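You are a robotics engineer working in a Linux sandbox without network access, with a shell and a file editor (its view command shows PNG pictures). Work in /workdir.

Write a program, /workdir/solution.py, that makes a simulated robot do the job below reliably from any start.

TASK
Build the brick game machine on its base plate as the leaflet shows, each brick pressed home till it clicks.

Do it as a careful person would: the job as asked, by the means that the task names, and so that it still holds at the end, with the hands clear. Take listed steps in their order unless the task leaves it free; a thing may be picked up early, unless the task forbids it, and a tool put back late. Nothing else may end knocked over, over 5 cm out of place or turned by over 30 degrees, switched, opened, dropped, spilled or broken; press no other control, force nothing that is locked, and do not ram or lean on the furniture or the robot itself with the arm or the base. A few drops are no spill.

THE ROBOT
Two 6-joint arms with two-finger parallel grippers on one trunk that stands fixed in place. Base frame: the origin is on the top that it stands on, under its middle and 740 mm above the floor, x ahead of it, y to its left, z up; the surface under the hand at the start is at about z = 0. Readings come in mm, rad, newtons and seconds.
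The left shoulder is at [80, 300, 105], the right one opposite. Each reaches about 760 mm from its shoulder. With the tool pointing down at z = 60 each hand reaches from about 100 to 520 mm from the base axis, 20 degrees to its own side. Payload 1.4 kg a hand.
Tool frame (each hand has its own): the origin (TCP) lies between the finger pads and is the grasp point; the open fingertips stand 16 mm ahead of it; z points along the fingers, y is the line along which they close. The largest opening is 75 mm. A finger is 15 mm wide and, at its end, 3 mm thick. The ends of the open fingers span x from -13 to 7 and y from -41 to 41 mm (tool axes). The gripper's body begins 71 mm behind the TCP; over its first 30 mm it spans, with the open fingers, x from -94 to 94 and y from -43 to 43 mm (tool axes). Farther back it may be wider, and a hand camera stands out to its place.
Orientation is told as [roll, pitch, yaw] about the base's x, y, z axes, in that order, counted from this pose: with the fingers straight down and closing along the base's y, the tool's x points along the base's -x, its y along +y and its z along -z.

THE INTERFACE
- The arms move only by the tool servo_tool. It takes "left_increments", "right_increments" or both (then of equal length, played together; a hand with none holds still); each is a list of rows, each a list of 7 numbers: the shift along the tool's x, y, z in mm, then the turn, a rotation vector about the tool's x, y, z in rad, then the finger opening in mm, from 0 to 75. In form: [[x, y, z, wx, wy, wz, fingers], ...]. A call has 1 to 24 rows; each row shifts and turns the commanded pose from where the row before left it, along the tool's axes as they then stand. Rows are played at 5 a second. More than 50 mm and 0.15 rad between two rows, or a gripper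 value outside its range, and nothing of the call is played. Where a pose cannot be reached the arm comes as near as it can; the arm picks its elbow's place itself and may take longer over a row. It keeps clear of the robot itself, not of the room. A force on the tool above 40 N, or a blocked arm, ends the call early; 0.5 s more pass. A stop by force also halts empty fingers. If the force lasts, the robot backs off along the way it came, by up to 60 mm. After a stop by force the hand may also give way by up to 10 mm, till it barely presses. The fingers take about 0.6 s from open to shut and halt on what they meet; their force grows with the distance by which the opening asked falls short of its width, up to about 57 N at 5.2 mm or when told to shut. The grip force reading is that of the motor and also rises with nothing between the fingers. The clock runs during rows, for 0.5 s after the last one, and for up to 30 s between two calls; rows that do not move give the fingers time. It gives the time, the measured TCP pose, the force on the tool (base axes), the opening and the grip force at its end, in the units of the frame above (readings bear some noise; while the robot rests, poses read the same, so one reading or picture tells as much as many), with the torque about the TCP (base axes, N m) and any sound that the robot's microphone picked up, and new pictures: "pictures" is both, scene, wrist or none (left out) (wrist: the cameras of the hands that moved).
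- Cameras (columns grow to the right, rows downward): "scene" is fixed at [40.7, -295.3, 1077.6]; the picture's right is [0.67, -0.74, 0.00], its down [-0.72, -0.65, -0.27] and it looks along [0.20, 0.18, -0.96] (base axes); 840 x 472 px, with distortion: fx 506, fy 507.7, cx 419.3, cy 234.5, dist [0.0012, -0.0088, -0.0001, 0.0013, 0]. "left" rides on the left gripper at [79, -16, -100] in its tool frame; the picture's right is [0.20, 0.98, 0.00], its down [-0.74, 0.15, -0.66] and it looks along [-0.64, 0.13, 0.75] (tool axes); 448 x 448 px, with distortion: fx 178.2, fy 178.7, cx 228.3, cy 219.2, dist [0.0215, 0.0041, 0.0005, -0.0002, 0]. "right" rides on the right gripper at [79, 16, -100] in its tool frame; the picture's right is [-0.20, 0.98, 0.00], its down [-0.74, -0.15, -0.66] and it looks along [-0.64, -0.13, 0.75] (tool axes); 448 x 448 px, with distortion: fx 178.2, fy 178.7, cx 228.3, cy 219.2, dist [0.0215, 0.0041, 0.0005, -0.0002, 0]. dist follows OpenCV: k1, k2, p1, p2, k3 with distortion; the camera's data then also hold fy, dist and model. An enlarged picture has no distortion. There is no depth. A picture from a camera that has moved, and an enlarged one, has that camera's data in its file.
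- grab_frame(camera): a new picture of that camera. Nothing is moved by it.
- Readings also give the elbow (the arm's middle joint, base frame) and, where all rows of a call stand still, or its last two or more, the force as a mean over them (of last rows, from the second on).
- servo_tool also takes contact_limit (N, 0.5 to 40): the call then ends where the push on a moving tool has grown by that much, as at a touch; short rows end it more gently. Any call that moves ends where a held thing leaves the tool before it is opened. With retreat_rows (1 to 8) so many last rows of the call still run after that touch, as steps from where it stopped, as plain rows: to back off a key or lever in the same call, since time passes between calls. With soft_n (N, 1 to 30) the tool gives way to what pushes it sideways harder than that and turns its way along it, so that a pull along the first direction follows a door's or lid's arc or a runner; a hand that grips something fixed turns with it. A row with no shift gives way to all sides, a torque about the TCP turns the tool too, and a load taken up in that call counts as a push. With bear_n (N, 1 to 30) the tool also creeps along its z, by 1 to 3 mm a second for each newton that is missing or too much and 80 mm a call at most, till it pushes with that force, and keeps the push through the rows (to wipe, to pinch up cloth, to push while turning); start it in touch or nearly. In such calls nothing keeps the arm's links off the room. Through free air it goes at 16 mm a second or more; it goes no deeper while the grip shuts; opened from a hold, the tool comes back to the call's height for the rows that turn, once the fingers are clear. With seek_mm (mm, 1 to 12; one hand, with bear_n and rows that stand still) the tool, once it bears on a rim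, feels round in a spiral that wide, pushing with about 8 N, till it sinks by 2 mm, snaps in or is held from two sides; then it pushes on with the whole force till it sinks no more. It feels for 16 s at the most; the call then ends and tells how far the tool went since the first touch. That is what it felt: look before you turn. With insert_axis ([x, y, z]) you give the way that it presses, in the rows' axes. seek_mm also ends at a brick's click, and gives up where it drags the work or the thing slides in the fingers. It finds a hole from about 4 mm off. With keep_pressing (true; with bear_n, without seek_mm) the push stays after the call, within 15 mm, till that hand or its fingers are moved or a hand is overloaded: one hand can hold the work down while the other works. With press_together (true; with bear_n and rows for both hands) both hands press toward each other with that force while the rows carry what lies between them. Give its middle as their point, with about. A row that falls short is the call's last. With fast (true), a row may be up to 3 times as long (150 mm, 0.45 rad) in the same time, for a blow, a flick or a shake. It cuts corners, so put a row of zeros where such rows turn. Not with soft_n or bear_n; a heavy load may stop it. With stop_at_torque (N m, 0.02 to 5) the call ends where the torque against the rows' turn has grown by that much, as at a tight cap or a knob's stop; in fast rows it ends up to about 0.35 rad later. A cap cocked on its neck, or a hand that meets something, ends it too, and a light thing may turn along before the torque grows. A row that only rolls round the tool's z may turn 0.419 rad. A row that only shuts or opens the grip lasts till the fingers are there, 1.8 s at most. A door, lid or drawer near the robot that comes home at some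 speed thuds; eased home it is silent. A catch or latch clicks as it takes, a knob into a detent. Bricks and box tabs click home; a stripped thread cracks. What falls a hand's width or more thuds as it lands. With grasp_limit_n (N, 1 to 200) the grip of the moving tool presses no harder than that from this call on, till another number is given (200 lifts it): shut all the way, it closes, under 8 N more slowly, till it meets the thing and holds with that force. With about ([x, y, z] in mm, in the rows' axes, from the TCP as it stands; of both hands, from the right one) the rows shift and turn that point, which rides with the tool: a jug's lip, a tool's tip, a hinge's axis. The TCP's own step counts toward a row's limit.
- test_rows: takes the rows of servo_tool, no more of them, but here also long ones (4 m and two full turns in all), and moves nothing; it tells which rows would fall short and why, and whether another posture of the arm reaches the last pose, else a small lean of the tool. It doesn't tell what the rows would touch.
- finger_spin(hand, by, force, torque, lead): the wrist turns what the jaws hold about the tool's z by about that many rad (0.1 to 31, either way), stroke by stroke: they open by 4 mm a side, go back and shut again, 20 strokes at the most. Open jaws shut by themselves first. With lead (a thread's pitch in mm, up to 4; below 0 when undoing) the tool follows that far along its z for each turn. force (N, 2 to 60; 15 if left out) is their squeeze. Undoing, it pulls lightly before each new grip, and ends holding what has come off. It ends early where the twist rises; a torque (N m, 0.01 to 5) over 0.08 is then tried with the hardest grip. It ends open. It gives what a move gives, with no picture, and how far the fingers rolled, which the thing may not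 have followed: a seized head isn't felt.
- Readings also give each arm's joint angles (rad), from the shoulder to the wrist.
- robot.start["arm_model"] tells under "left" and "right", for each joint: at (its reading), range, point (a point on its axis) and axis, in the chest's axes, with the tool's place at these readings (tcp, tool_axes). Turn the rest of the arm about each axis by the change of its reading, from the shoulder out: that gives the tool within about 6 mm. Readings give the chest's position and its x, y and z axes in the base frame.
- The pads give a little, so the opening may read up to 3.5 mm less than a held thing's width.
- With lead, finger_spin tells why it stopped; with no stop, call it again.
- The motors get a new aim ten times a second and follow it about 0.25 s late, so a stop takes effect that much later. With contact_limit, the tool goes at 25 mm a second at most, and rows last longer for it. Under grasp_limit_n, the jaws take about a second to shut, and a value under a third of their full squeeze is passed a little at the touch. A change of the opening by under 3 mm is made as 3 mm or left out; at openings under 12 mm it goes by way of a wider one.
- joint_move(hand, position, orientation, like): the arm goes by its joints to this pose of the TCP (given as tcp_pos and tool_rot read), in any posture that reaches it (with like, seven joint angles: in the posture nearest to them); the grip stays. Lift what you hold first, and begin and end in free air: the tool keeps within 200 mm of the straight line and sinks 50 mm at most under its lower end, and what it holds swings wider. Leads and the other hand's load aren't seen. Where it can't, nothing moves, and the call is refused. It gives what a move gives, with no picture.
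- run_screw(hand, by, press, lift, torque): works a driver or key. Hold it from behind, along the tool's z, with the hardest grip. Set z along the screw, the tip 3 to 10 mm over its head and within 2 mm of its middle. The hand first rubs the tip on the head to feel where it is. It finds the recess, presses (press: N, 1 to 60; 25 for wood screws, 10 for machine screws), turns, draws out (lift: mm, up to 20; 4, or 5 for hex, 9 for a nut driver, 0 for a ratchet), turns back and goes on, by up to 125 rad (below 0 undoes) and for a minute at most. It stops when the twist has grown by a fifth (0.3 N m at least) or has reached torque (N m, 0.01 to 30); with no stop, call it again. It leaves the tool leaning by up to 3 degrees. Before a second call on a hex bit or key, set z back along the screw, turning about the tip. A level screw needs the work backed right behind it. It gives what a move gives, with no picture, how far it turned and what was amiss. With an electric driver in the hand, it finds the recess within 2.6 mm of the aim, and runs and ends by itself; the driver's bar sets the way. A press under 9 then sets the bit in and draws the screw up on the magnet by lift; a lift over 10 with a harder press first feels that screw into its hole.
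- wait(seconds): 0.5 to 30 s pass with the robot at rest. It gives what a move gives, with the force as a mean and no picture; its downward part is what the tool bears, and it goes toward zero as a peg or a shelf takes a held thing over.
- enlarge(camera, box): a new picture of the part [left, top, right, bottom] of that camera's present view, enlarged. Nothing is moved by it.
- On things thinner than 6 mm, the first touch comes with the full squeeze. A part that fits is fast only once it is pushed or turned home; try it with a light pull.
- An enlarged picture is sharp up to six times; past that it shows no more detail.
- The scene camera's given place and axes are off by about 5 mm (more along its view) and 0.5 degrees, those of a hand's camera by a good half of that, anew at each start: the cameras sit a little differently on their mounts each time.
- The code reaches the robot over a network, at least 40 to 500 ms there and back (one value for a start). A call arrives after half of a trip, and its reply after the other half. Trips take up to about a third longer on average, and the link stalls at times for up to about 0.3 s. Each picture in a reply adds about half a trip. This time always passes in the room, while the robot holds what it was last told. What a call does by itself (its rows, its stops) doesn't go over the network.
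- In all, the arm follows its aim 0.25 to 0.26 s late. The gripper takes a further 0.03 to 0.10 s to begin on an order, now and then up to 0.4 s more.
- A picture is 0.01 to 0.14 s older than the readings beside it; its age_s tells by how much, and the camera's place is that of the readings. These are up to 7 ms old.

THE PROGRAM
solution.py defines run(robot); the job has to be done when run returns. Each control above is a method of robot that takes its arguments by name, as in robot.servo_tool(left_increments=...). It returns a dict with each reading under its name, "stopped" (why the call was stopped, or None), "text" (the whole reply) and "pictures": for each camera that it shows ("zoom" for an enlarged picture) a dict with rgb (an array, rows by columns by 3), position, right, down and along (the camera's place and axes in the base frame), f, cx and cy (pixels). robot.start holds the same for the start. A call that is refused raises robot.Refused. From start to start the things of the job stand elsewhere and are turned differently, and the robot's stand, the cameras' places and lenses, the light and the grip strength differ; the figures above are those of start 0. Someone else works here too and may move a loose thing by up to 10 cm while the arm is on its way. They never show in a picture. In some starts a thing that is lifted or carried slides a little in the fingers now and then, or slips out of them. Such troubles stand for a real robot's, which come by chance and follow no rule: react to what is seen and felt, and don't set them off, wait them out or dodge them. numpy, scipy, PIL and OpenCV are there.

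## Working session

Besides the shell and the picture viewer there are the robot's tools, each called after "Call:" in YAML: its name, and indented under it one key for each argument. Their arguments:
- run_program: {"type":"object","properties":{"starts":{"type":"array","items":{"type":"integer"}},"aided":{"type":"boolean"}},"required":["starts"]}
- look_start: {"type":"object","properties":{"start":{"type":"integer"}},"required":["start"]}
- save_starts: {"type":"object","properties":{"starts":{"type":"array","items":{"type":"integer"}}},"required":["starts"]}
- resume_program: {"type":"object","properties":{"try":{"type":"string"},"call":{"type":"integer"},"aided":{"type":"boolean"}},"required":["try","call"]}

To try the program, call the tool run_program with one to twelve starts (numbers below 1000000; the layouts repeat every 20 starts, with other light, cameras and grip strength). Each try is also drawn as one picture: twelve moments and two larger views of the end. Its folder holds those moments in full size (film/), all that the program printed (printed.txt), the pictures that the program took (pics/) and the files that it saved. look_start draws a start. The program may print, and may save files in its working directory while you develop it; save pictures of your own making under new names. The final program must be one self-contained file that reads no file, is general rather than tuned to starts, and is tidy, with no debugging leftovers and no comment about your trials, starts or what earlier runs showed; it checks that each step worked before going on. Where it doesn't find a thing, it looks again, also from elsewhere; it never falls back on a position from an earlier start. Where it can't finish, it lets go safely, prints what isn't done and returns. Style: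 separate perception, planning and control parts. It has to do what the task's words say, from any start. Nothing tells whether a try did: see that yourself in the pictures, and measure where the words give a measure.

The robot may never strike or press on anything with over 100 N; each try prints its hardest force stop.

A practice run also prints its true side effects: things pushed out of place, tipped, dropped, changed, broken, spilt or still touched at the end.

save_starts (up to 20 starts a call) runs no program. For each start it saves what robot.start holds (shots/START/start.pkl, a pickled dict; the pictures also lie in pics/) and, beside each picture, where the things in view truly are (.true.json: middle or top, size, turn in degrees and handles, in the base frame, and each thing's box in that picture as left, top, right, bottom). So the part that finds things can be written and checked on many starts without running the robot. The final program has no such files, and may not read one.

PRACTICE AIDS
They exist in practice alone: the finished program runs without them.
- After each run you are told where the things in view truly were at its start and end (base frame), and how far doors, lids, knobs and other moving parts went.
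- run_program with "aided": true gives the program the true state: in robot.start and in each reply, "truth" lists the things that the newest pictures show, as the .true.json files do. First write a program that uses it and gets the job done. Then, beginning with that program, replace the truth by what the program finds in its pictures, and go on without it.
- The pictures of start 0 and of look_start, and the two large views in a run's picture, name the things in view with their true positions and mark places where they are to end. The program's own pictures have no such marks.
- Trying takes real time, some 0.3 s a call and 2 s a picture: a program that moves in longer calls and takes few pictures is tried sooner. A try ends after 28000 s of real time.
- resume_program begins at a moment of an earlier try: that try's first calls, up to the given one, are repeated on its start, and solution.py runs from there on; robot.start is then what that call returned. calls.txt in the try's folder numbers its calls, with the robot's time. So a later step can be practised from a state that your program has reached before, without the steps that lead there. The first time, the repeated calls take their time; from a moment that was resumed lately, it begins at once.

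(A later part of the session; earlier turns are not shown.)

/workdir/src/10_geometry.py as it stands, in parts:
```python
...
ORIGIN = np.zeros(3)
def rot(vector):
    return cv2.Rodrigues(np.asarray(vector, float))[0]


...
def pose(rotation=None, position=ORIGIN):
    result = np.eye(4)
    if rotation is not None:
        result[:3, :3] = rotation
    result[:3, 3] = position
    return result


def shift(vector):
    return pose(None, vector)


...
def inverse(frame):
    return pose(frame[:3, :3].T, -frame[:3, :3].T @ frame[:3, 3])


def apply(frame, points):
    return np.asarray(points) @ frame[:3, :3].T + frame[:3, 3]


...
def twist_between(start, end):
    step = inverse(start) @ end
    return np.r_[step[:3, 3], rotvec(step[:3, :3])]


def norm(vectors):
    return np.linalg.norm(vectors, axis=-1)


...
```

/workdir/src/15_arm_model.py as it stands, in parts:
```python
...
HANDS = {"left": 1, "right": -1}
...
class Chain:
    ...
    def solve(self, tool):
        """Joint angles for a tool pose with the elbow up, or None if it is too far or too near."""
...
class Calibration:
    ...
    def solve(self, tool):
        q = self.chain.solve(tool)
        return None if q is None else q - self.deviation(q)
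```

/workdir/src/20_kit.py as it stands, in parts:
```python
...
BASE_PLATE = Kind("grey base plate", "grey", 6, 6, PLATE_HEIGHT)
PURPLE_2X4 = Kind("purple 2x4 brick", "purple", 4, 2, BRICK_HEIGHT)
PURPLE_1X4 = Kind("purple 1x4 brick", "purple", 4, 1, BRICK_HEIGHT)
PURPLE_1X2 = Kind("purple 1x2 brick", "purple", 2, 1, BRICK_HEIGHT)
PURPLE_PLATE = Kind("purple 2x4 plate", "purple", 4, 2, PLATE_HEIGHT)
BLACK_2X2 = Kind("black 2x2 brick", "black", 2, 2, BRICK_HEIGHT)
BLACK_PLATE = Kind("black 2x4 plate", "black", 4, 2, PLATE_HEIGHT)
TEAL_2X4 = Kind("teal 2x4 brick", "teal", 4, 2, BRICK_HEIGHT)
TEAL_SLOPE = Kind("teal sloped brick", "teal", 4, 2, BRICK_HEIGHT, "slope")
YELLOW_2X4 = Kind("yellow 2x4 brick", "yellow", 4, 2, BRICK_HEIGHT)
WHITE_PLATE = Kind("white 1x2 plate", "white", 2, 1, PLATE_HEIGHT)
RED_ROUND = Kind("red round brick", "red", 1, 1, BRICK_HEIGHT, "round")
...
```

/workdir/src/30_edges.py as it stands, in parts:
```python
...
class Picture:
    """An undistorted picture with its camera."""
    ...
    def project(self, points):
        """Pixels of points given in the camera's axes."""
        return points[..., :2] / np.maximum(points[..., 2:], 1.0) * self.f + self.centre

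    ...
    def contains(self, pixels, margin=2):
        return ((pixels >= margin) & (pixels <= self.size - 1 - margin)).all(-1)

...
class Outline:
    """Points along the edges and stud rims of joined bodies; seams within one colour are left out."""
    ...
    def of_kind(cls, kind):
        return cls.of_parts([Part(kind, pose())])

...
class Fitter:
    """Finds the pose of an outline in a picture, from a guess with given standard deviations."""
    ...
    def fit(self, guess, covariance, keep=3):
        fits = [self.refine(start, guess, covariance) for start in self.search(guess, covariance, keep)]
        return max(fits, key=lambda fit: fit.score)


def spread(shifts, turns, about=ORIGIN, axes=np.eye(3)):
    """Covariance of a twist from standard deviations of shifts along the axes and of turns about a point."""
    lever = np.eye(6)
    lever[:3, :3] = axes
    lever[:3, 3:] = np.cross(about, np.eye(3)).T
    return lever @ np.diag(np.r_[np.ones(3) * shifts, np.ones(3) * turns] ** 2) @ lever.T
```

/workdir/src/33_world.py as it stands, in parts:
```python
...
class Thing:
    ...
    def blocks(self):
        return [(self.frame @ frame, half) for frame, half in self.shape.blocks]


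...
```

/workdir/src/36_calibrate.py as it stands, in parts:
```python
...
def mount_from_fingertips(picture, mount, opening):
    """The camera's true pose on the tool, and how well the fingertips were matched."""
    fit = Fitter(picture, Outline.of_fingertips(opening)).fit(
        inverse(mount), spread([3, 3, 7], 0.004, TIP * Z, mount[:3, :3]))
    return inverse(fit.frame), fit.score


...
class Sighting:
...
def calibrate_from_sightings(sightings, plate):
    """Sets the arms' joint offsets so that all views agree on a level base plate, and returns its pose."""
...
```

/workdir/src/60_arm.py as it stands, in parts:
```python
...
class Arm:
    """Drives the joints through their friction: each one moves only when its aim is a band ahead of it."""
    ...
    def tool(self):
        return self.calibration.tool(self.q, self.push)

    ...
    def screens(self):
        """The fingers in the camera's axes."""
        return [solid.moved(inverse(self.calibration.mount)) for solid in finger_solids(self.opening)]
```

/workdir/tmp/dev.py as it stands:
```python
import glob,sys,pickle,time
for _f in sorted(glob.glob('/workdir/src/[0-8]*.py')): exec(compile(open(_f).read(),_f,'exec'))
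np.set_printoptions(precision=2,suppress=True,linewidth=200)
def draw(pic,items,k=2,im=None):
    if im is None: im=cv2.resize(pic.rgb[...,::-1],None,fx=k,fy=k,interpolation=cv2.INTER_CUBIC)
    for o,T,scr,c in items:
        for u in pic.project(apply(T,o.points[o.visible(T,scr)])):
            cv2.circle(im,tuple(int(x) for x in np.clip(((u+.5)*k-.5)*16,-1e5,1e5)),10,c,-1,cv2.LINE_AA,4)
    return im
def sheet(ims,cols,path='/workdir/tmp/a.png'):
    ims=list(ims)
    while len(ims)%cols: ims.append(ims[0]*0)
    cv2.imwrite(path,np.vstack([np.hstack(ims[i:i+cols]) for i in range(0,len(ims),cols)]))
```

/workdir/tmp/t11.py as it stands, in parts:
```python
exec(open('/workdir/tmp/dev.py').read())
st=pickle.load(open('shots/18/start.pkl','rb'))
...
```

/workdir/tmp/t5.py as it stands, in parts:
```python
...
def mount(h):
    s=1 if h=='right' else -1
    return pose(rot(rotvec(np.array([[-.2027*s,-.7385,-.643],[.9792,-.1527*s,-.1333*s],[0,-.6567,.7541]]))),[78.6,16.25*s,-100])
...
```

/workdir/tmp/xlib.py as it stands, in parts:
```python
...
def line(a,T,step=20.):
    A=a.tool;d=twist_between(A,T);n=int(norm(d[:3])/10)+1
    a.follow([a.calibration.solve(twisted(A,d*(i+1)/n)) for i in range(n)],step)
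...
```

View /workdir/tmp/a.png

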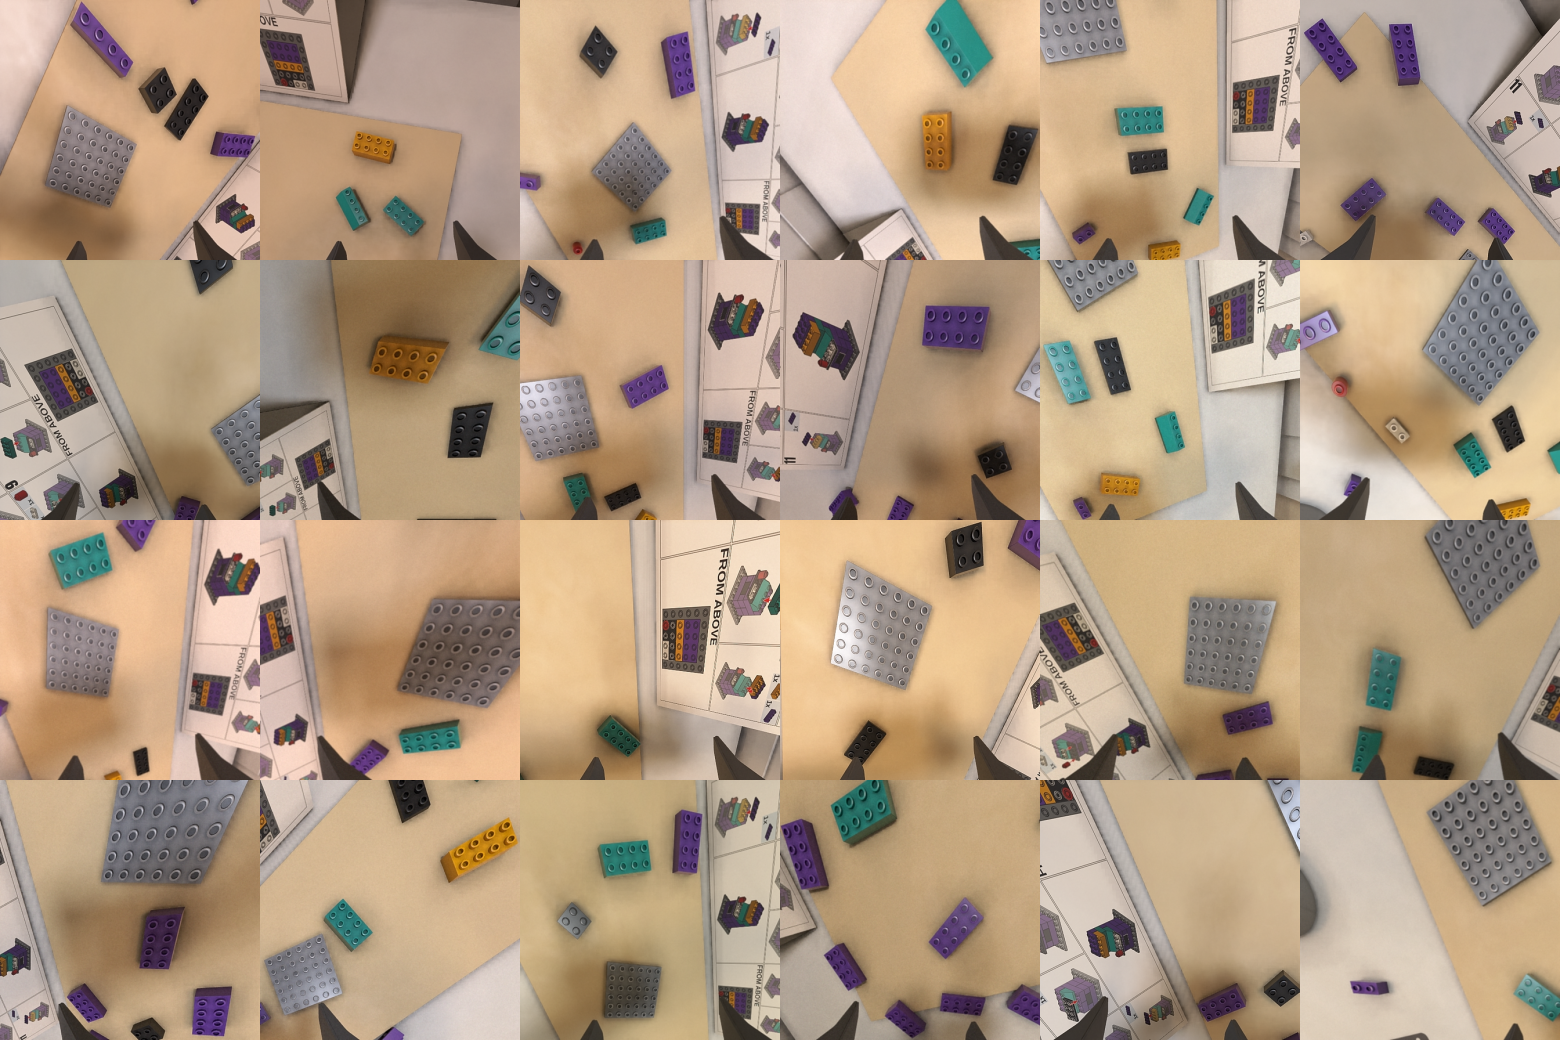

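View /workdir/tmp/b.png

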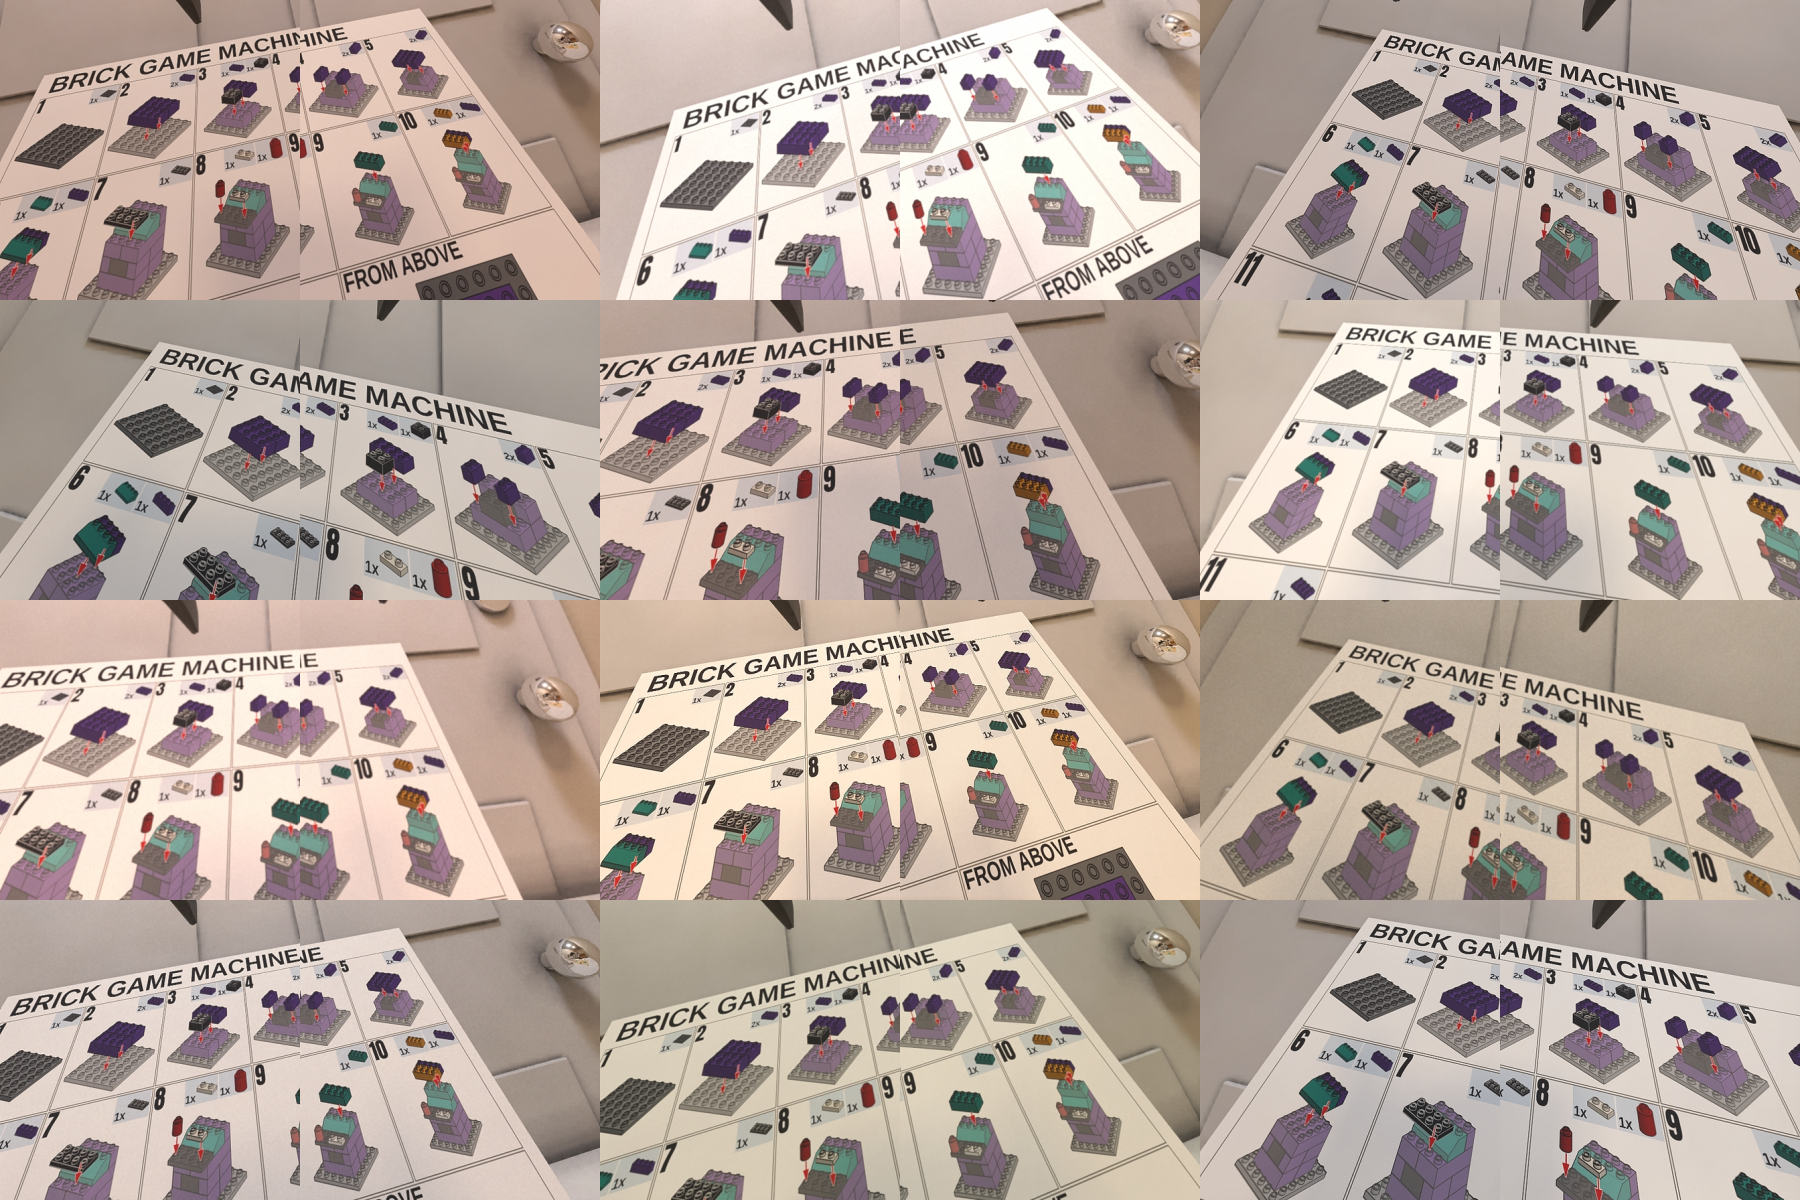

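```bash
cd /workdir && cat > tmp/ds.py <<'E'
exec(open('/workdir/tmp/dev.py').read())
sys.path.append('/workdir/tmp');from truth import truth,SHORT
cv2.setNumThreads(1)
KINDS=dict(P24=PURPLE_2X4,P12=PURPLE_1X2,P14=PURPLE_1X4,BASE=BASE_PLATE,K22=BLACK_2X2,SLO=TEAL_SLOPE,KPL=BLACK_PLATE,T24=TEAL_2X4,RED=RED_ROUND,WHI=WHITE_PLATE,Y24=YELLOW_2X4,PPL=PURPLE_PLATE)
NAME={v:k for k,v in KINDS.items()}
FILES=sorted(glob.glob('/workdir/runs/02[34]*/survey.pkl'))
def load(f):
    D=pickle.load(open(f,'rb'))
    class R: start=D['start']
    arms={h:Arm(R,h) for h in HANDS}
    return D,arms,[dict(t,k=SHORT[t['name']]) for t in D['truth'].values()]
def pic(arms,s):
    p=Picture(s[5]);c=arms[s[0]].calibration;p.frame=c.tool(s[2],s[3])@c.mount;return p
def cached(f):
    D,arms,T=load(f)
    for h,(m,o) in pickle.load(open(f.replace('runs','tmp').replace('/survey',''),'rb')).items(): arms[h].calibration.mount=m;arms[h].calibration.offsets=o
    return D,arms,T
E
cat > tmp/t12.py <<'E'
exec(open('/workdir/tmp/ds.py').read())
im=np.full((800,1400,3),255,np.uint8)
COL=dict(purple=(200,0,150),teal=(160,160,0),yellow=(0,160,255),red=(0,0,255),black=(0,0,0),grey=(255,100,0),white=(0,200,0),board=(80,140,170),table=(170,170,170))
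for f in FILES:
    D,arms,T=load(f);t=[t for t in T if t['k']=='BASE'][0];W=pose(rot(Z*np.radians(t['yaw'])),[*t['centre'][:2],9]);S=[];sc=[]
    for s in D['shots']:
        a=arms[s[0]];p=pic(arms,s)
        if s[1]=='tips': a.calibration.mount,_=mount_from_fingertips(p,a.calibration.mount,s[4])
        if s[1]=='cal':
            F=Fitter(p,Outline.of_kind(BASE_PLATE),a.screens());g=inverse(p.frame)@W
            x=max((F.fit(g@shift([dx,dy,0]),spread([8,8,8],.05),2) for dx in (-16,16) for dy in (-16,16)),key=lambda x:x.score);sc.append(x.score);S.append(Sighting(a.calibration,s[2],s[3],x.frame))
    W2=calibrate_from_sightings(S,W);e=np.array([twist_between(W2,s.calibration.tool(s.q,s.push)@s.calibration.mount@s.plate) for s in S])
    print(f[-18:-11],min(sc).round(2),twist_between(W,W2)[[0,1,5]],'res',norm(e[:,:3]).max().round(1),(norm(e[:,3:]).max()*1e3).round(),[(t['centre'][:2],t['size'][:2]) for t in T if t['k']=='BRD'],len(T))
    pickle.dump({h:(a.calibration.mount,a.calibration.offsets) for h,a in arms.items()},open(f.replace('runs','tmp').replace('/survey',''),'wb'))
    for h in HANDS:
        V={}
        for s in D['shots']:
            if s[0]!=h or s[1]!='survey':continue
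            p=pic(arms,s);rs=np.random.default_rng(0)
            items=[(KINDS[t['k']].colour,t['centre']+rs.uniform(-3.5,3.5,(12,3))) for t in T if t['k']!='BRD']
            for nm,lo,hi in (('board',[250,W[1,3]-330,9],[450,W[1,3]+330,9]),('table',[100,-180,0],[150,180,0])):
                P=rs.uniform(lo,hi,(60,3));items.append((nm,P[norm(P[:,None]-[t['centre'] for t in T]).min(1)>(70 if nm=='board' else 45)]))
            for c,P in items:
                P=apply(inverse(p.frame),P)
                for b in arms[h].screens(): P=P[~b.blocks(P,ORIGIN,4)]
                u=p.project(P);u=u[p.contains(u)].astype(int);V.setdefault(c,[]).extend(np.log(p.smooth[u[:,1],u[:,0]]+8))
        B=np.median(V['board'],0);print('   ',h,np.exp(B).round(),B[[0,2]]-B[1],end='')
        for c,v in V.items():
            for x in np.reshape(v,(-1,3))-B:
                cv2.circle(im,(int(400+200*(x[0]-x[1])),int(400-220*(x[2]-x[1]))),1,COL[c],-1)
                if c not in('purple','teal','red'):cv2.circle(im,(int(1180+250*(x[2]-(x[0]+x[1])/2)),int(150-250*x[1])),1,COL[c],-1)
    print()
for k in np.arange(-2,2.1,.5):
    cv2.line(im,(int(400+200*k),0),(int(400+200*k),800),(220,220,220));cv2.line(im,(0,int(400-220*k)),(800,int(400-220*k)),(220,220,220));cv2.putText(im,str(k),(int(400+200*k),795),0,.4,0);cv2.putText(im,str(k),(0,int(400-220*k)),0,.4,0)
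    if k>-1.6: cv2.line(im,(int(1180+250*k),0),(int(1180+250*k),800),(220,220,220));cv2.putText(im,str(k),(int(1180+250*k),780),0,.4,0)
    cv2.line(im,(820,int(150-250*k)),(1400,int(150-250*k)),(220,220,220));cv2.putText(im,str(k),(820,int(150-250*k)),0,.4,0)
cv2.imwrite('tmp/a.png',im)
E
time python3 tmp/t12.py
```

```text
start16 0.78 [-0.67  7.11 -0.01] res 3.2 19.0 [] 16
    left [228. 180. 138.] [ 0.24 -0.26]    right [235. 192. 147.] [ 0.2  -0.27]
_start4 0.73 [-5.44 22.18  0.03] res 7.8 22.0 [] 17
    left [216. 182. 143.] [ 0.17 -0.24]    right [215. 163. 125.] [ 0.28 -0.27]
start20 0.8 [-2.9  -6.25  0.02] res 13.7 38.0 [] 17
    left [223. 193. 152.] [ 0.15 -0.24]    right [202. 164. 129.] [ 0.21 -0.24]
start21 0.78 [6.54 8.61 0.02] res 9.0 39.0 [] 17
    left [245. 205. 161.] [ 0.18 -0.24]    right [235. 203. 166.] [ 0.15 -0.2 ]
start23 0.75 [-0.9   3.04  0.  ] res 5.6 17.0 [] 16
    left [202. 173. 141.] [ 0.15 -0.21]    right [210. 181. 144.] [ 0.15 -0.23]
start25 0.8 [-5.52 21.65  0.01] res 7.6 45.0 [] 17
    left [191. 167. 133.] [ 0.13 -0.23]    right [192. 165. 128.] [ 0.15 -0.25]
start26 0.8 [ 8.78  6.85 -0.04] res 5.1 18.0 [] 16
    left [225. 183. 143.] [ 0.21 -0.25]    right [197. 165. 130.] [ 0.18 -0.24]
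start27 0.75 [-18.37   7.78   0.06] res 3.0 11.0 [] 16
    left [229. 203. 164.] [ 0.12 -0.21]    right [211. 183. 145.] [ 0.14 -0.23]
start30 0.68 [12.64  1.68 -0.02] res 9.7 38.0 [] 17
    left [259. 219. 183.] [ 0.17 -0.18]    right [212. 175. 141.] [ 0.2  -0.21]
start31 0.79 [-8.    4.97 -0.04] res 4.6 20.0 [] 16
    left [210. 185. 143.] [ 0.12 -0.26]    right [229. 192. 146.] [ 0.18 -0.27]
start33 0.69 [ 3.86 -6.05 -0.02] res 13.6 12.0 [] 16
    left [180. 152. 117.] [ 0.17 -0.26]    right [204. 177. 141.] [ 0.14 -0.23]
start34 0.73 [-1.21 -2.5   0.  ] res 8.5 30.0 [] 17
numpy/_core/fromnumeric.py:3860: RuntimeWarning: Mean of empty slice.
  return _methods._mean(a, axis=axis, dtype=dtype,
numpy/_core/_methods.py:144: RuntimeWarning: invalid value encountered in scalar divide
  ret = ret.dtype.type(ret / rcount)
Traceback (most recent call last):
  File "/workdir/tmp/t12.py", line 27, in <module>
    B=np.median(V['board'],0);print('   ',h,np.exp(B).round(),B[[0,2]]-B[1],end='')
                                                              ~^^^^^^^
IndexError: invalid index to scalar variable.

real	1m15.507s
user	2m10.172s
sys	0m1.297s
```

View /workdir/tmp/a.png

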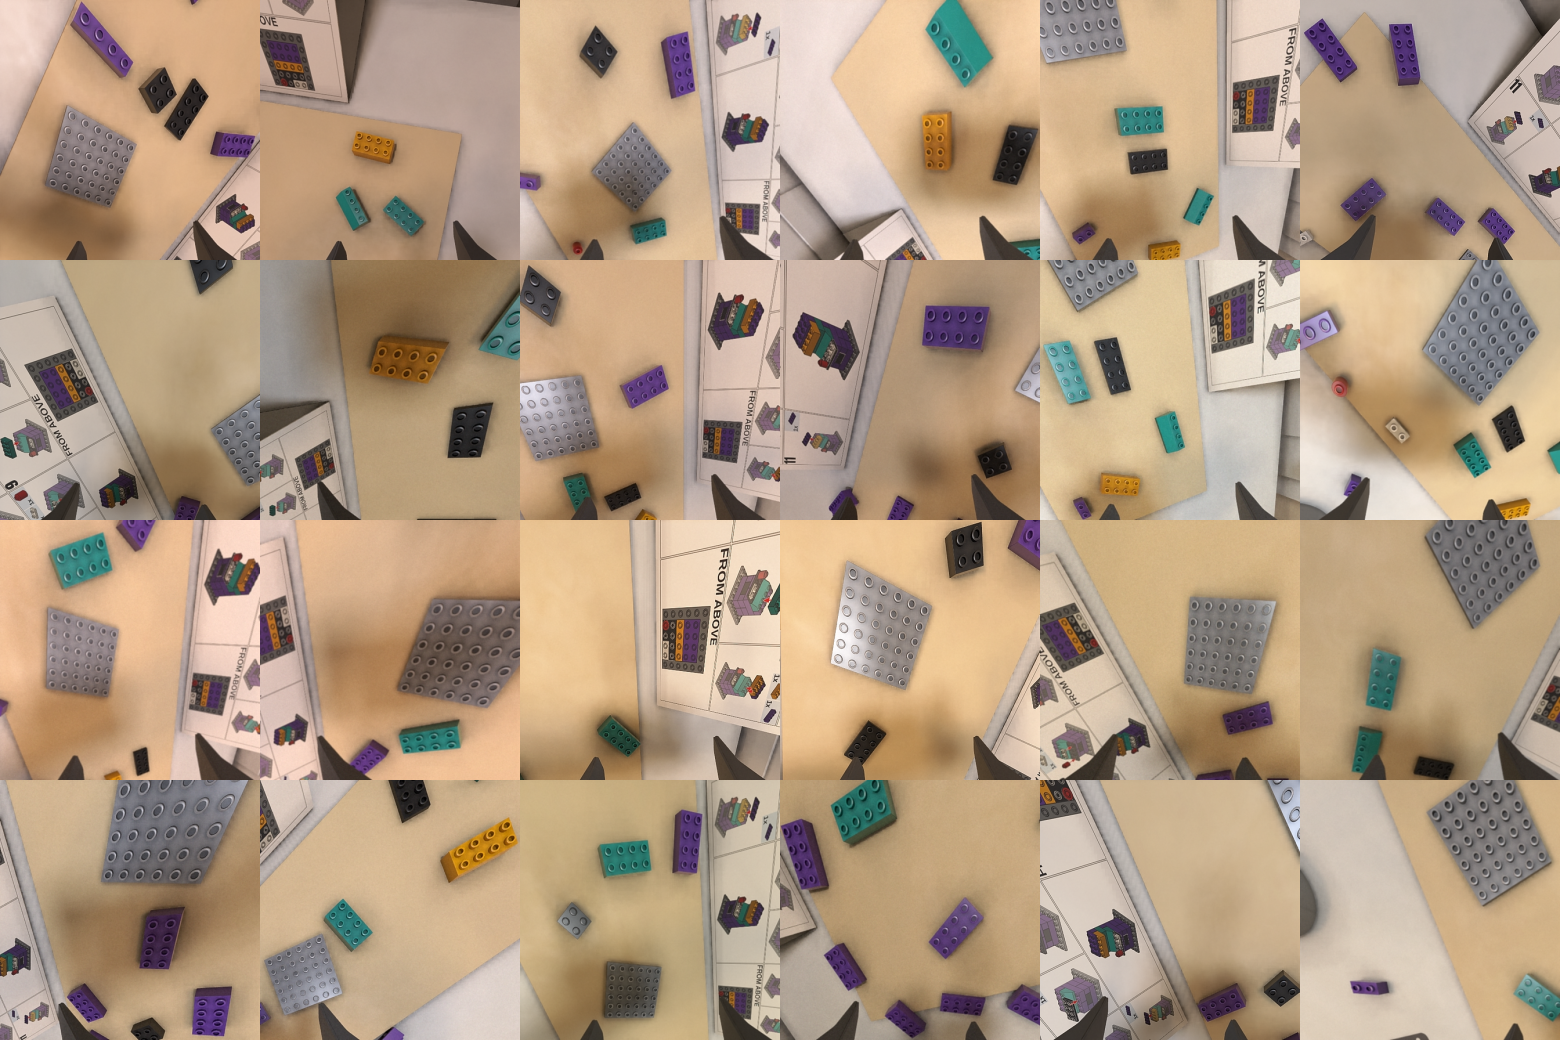

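```bash
cd /workdir && export OMP_NUM_THREADS=1 OPENBLAS_NUM_THREADS=1 && sed -i '1i import os;os.environ["OMP_NUM_THREADS"]=os.environ["OPENBLAS_NUM_THREADS"]="1"' tmp/dev.py && cat > tmp/t13.py <<'E'
exec(open('/workdir/tmp/ds.py').read())
for f in FILES[2:3]+FILES[5:6]:
    D,arms,T=load(f);t=[t for t in T if t['k']=='BASE'][0];W=pose(rot(Z*np.radians(t['yaw'])),[*t['centre'][:2],9]);S=[];sc=[]
    M0={h:a.calibration.mount for h,a in arms.items()}
    for s in D['shots']:
        a=arms[s[0]];p=pic(arms,s)
        if s[1]=='tips': a.calibration.mount,_=mount_from_fingertips(p,a.calibration.mount,s[4])
        if s[1]=='cal':
            q=a.chain.solve(Picture(s[5]).frame@inverse(M0[s[0]]))
            F=Fitter(p,Outline.of_kind(BASE_PLATE),a.screens());g=inverse(p.frame)@W
            x=max((F.fit(g@shift([dx,dy,0]),spread([8,8,8],.05),2) for dx in (-16,16) for dy in (-16,16)),key=lambda x:x.score);sc.append((x.score,(q-s[2])*1e3,s[5]['age_s']));S.append(Sighting(a.calibration,q,s[3],x.frame))
    W2=calibrate_from_sightings(S,W);e=np.array([twist_between(W2,s.calibration.tool(s.q,s.push)@s.calibration.mount@s.plate) for s in S])
    print(twist_between(W,W2))
    for a,b,s in zip(sc,e,S): print(round(a[0],2),a[1].round(),a[2],b[:3].round(1),(b[3:]*1e3).round(),norm(s.plate[:3,3]).round())
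E
python3 tmp/t13.py
```

```text
[-4.43 -4.63  0.    0.    0.    0.01]
0.95 [ -0.   1.  -3.   5.  -2. -18.] 0.026 [ 0.4 -0.2 -0.4] [-2. -1.  2.] 252.0
0.9 [-1.  3. -5. 35. 12.  1.] 0.043 [ 1.5 -1.3  0.6] [-9. -1.  2.] 262.0
0.92 [ -0.  -3.  -1. -33.  17.   8.] 0.04 [-0.8  1.5  0.8] [1. 4. 4.] 245.0
0.86 [  0.   1. -11. -15.  -9.  -0.] 0.023 [ 0.9 -2.7 -0.7] [-1. -3. -5.] 190.0
0.95 [ 0.  2. -3. 24. 20.  6.] 0.02 [0.8 0.3 0.4] [-5.  5.  3.] 244.0
0.92 [  0.  -2.  -1. -29.  -0.  10.] 0.046 [-1.3  1.2  0. ] [2. 5. 6.] 235.0
0.87 [-1. -5.  3.  1. -6. -6.] 0.049 [-0.4  0.3 -0.4] [-1. -2. -2.] 187.0
0.89 [-1. -1. -1. 18. -8.  7.] 0.025 [-0.2  0.8 -0.3] [ 3.  2. -1.] 183.0
0.87 [  1.  -3.   1. -17.  35.  10.] 0.046 [-0.5 -0.1  0.8] [ 2.  0. -5.] 184.0
0.84 [ 1.  1. -2.  2. -0.  5.] 0.04 [-0.9 -1.3  0.3] [-3.  5.  3.] 186.0
0.93 [ -0.   1.  -0. -21.  -9.  14.] 0.031 [ 0.4 -0.  -0.7] [-1. -3. -2.] 189.0
0.8 [-0.  1. -1. 14. 22. 21.] 0.05 [0.2 0.4 0.2] [-2. -1. -4.] 181.0
[ 4.76 12.38  0.    0.    0.   -0.  ]
0.87 [  0.   1.   1.  -9.  -3. -23.] 0.038 [ 0.8  0.3 -0.4] [-2. -2. -3.] 193.0
0.8 [ 0.  0.  1.  8. 11. 11.] 0.019 [-0.5  0.1  0.2] [ 1.  2. -1.] 186.0
0.89 [  0.  -2.   1.  -5. -10.  15.] 0.046 [-0.  -0.4 -0.3] [-2. -4.  0.] 187.0
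0.87 [ 2.  0.  0. -6. 15. 15.] 0.044 [-0.3  0.4 -0.4] [3. 1. 2.] 204.0
0.88 [ 3.  4. -2. 18. 35.  6.] 0.014 [ 1.  -0.2  0.8] [ 1. -5.  2.] 199.0
0.93 [ -0.   1.  -3.  30. -10.  12.] 0.018 [-1.  -0.2 -0. ] [-3.  4.  1.] 193.0
0.87 [-0.  0.  1. -2. -2. -6.] 0.019 [-0.1 -0.9 -0.3] [-4.  5.  7.] 192.0
0.91 [ -1.  -1.   1. -58.  -2.   5.] 0.042 [-0.1  0.8 -0.2] [ 1.  8. -1.] 194.0
0.84 [-0.  2. -3.  3.  5.  5.] 0.019 [ 0.7 -0.2  1.6] [-0. -0. -2.] 184.0
0.88 [ 0. -1. -4.  1. -2. -1.] 0.038 [-0.5 -0.  -1.4] [-5.  5. -2.] 191.0
0.88 [ 0.  2. -2. 20. 11. 17.] 0.031 [-0.6 -0.  -0.2] [-0.  3.  6.] 203.0
0.91 [ -0.  -3.  -0. -43.  22.   9.] 0.027 [0.6 0.4 0.5] [-1.  4. -7.] 195.0
```

```bash
cd /workdir && python3 - <<'E'
s=open('tmp/ds.py').read()
s=s.replace("    return D,arms,[dict","    D['shots']=[(s[0],s[1],arms[s[0]].chain.solve(pose(np.array([s[5][k] for k in ('right','down','along')]).T,s[5]['position'])@inverse(arms[s[0]].calibration.mount)),*s[3:]) for s in D['shots']]\n    return D,arms,[dict")
open('tmp/ds.py','w').write(s)
s=open('tmp/t12.py').read()
s=s.replace("B=np.median(V['board'],0);print('   ',h,np.exp(B).round(),B[[0,2]]-B[1],end='')","B=np.median(V['board'],0)").replace("(60,3)","(140,3)").replace("    print()\n","")
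open('tmp/t12.py','w').write(s)
E
time python3 tmp/t12.py
```

```text
start16 0.77 [-1.75  4.77 -0.01] res 15.5 17.0 [] 16
_start4 0.73 [-4.29 20.92  0.02] res 1.8 11.0 [] 17
start20 0.79 [-5.06 -4.49  0.01] res 13.8 10.0 [] 17
start21 0.78 [ 2.42 13.29  0.03] res 2.2 10.0 [] 17
start23 0.75 [-1.81 -1.19  0.  ] res 3.3 16.0 [] 16
start25 0.8 [ 4.77 12.38 -0.  ] res 1.8 10.0 [] 17
start26 0.8 [ 9.86  2.58 -0.03] res 1.8 13.0 [] 16
start27 0.78 [-17.3    3.48   0.05] res 4.3 14.0 [] 16
start30 0.68 [10.95  0.08 -0.02] res 2.9 17.0 [] 17
start31 0.79 [-5.28  9.03 -0.04] res 1.5 13.0 [] 16
start33 0.69 [ 1.3  -8.48 -0.02] res 13.1 16.0 [] 16
start34 0.72 [-6.64 -1.7   0.  ] res 14.0 15.0 [] 17
start37 0.78 [ 3.25 -3.58 -0.01] res 14.8 25.0 [] 16
start38 0.75 [ 1.73  1.06 -0.  ] res 2.5 13.0 [] 16
real	1m27.841s
user	1m26.368s
sys	0m1.412s
```

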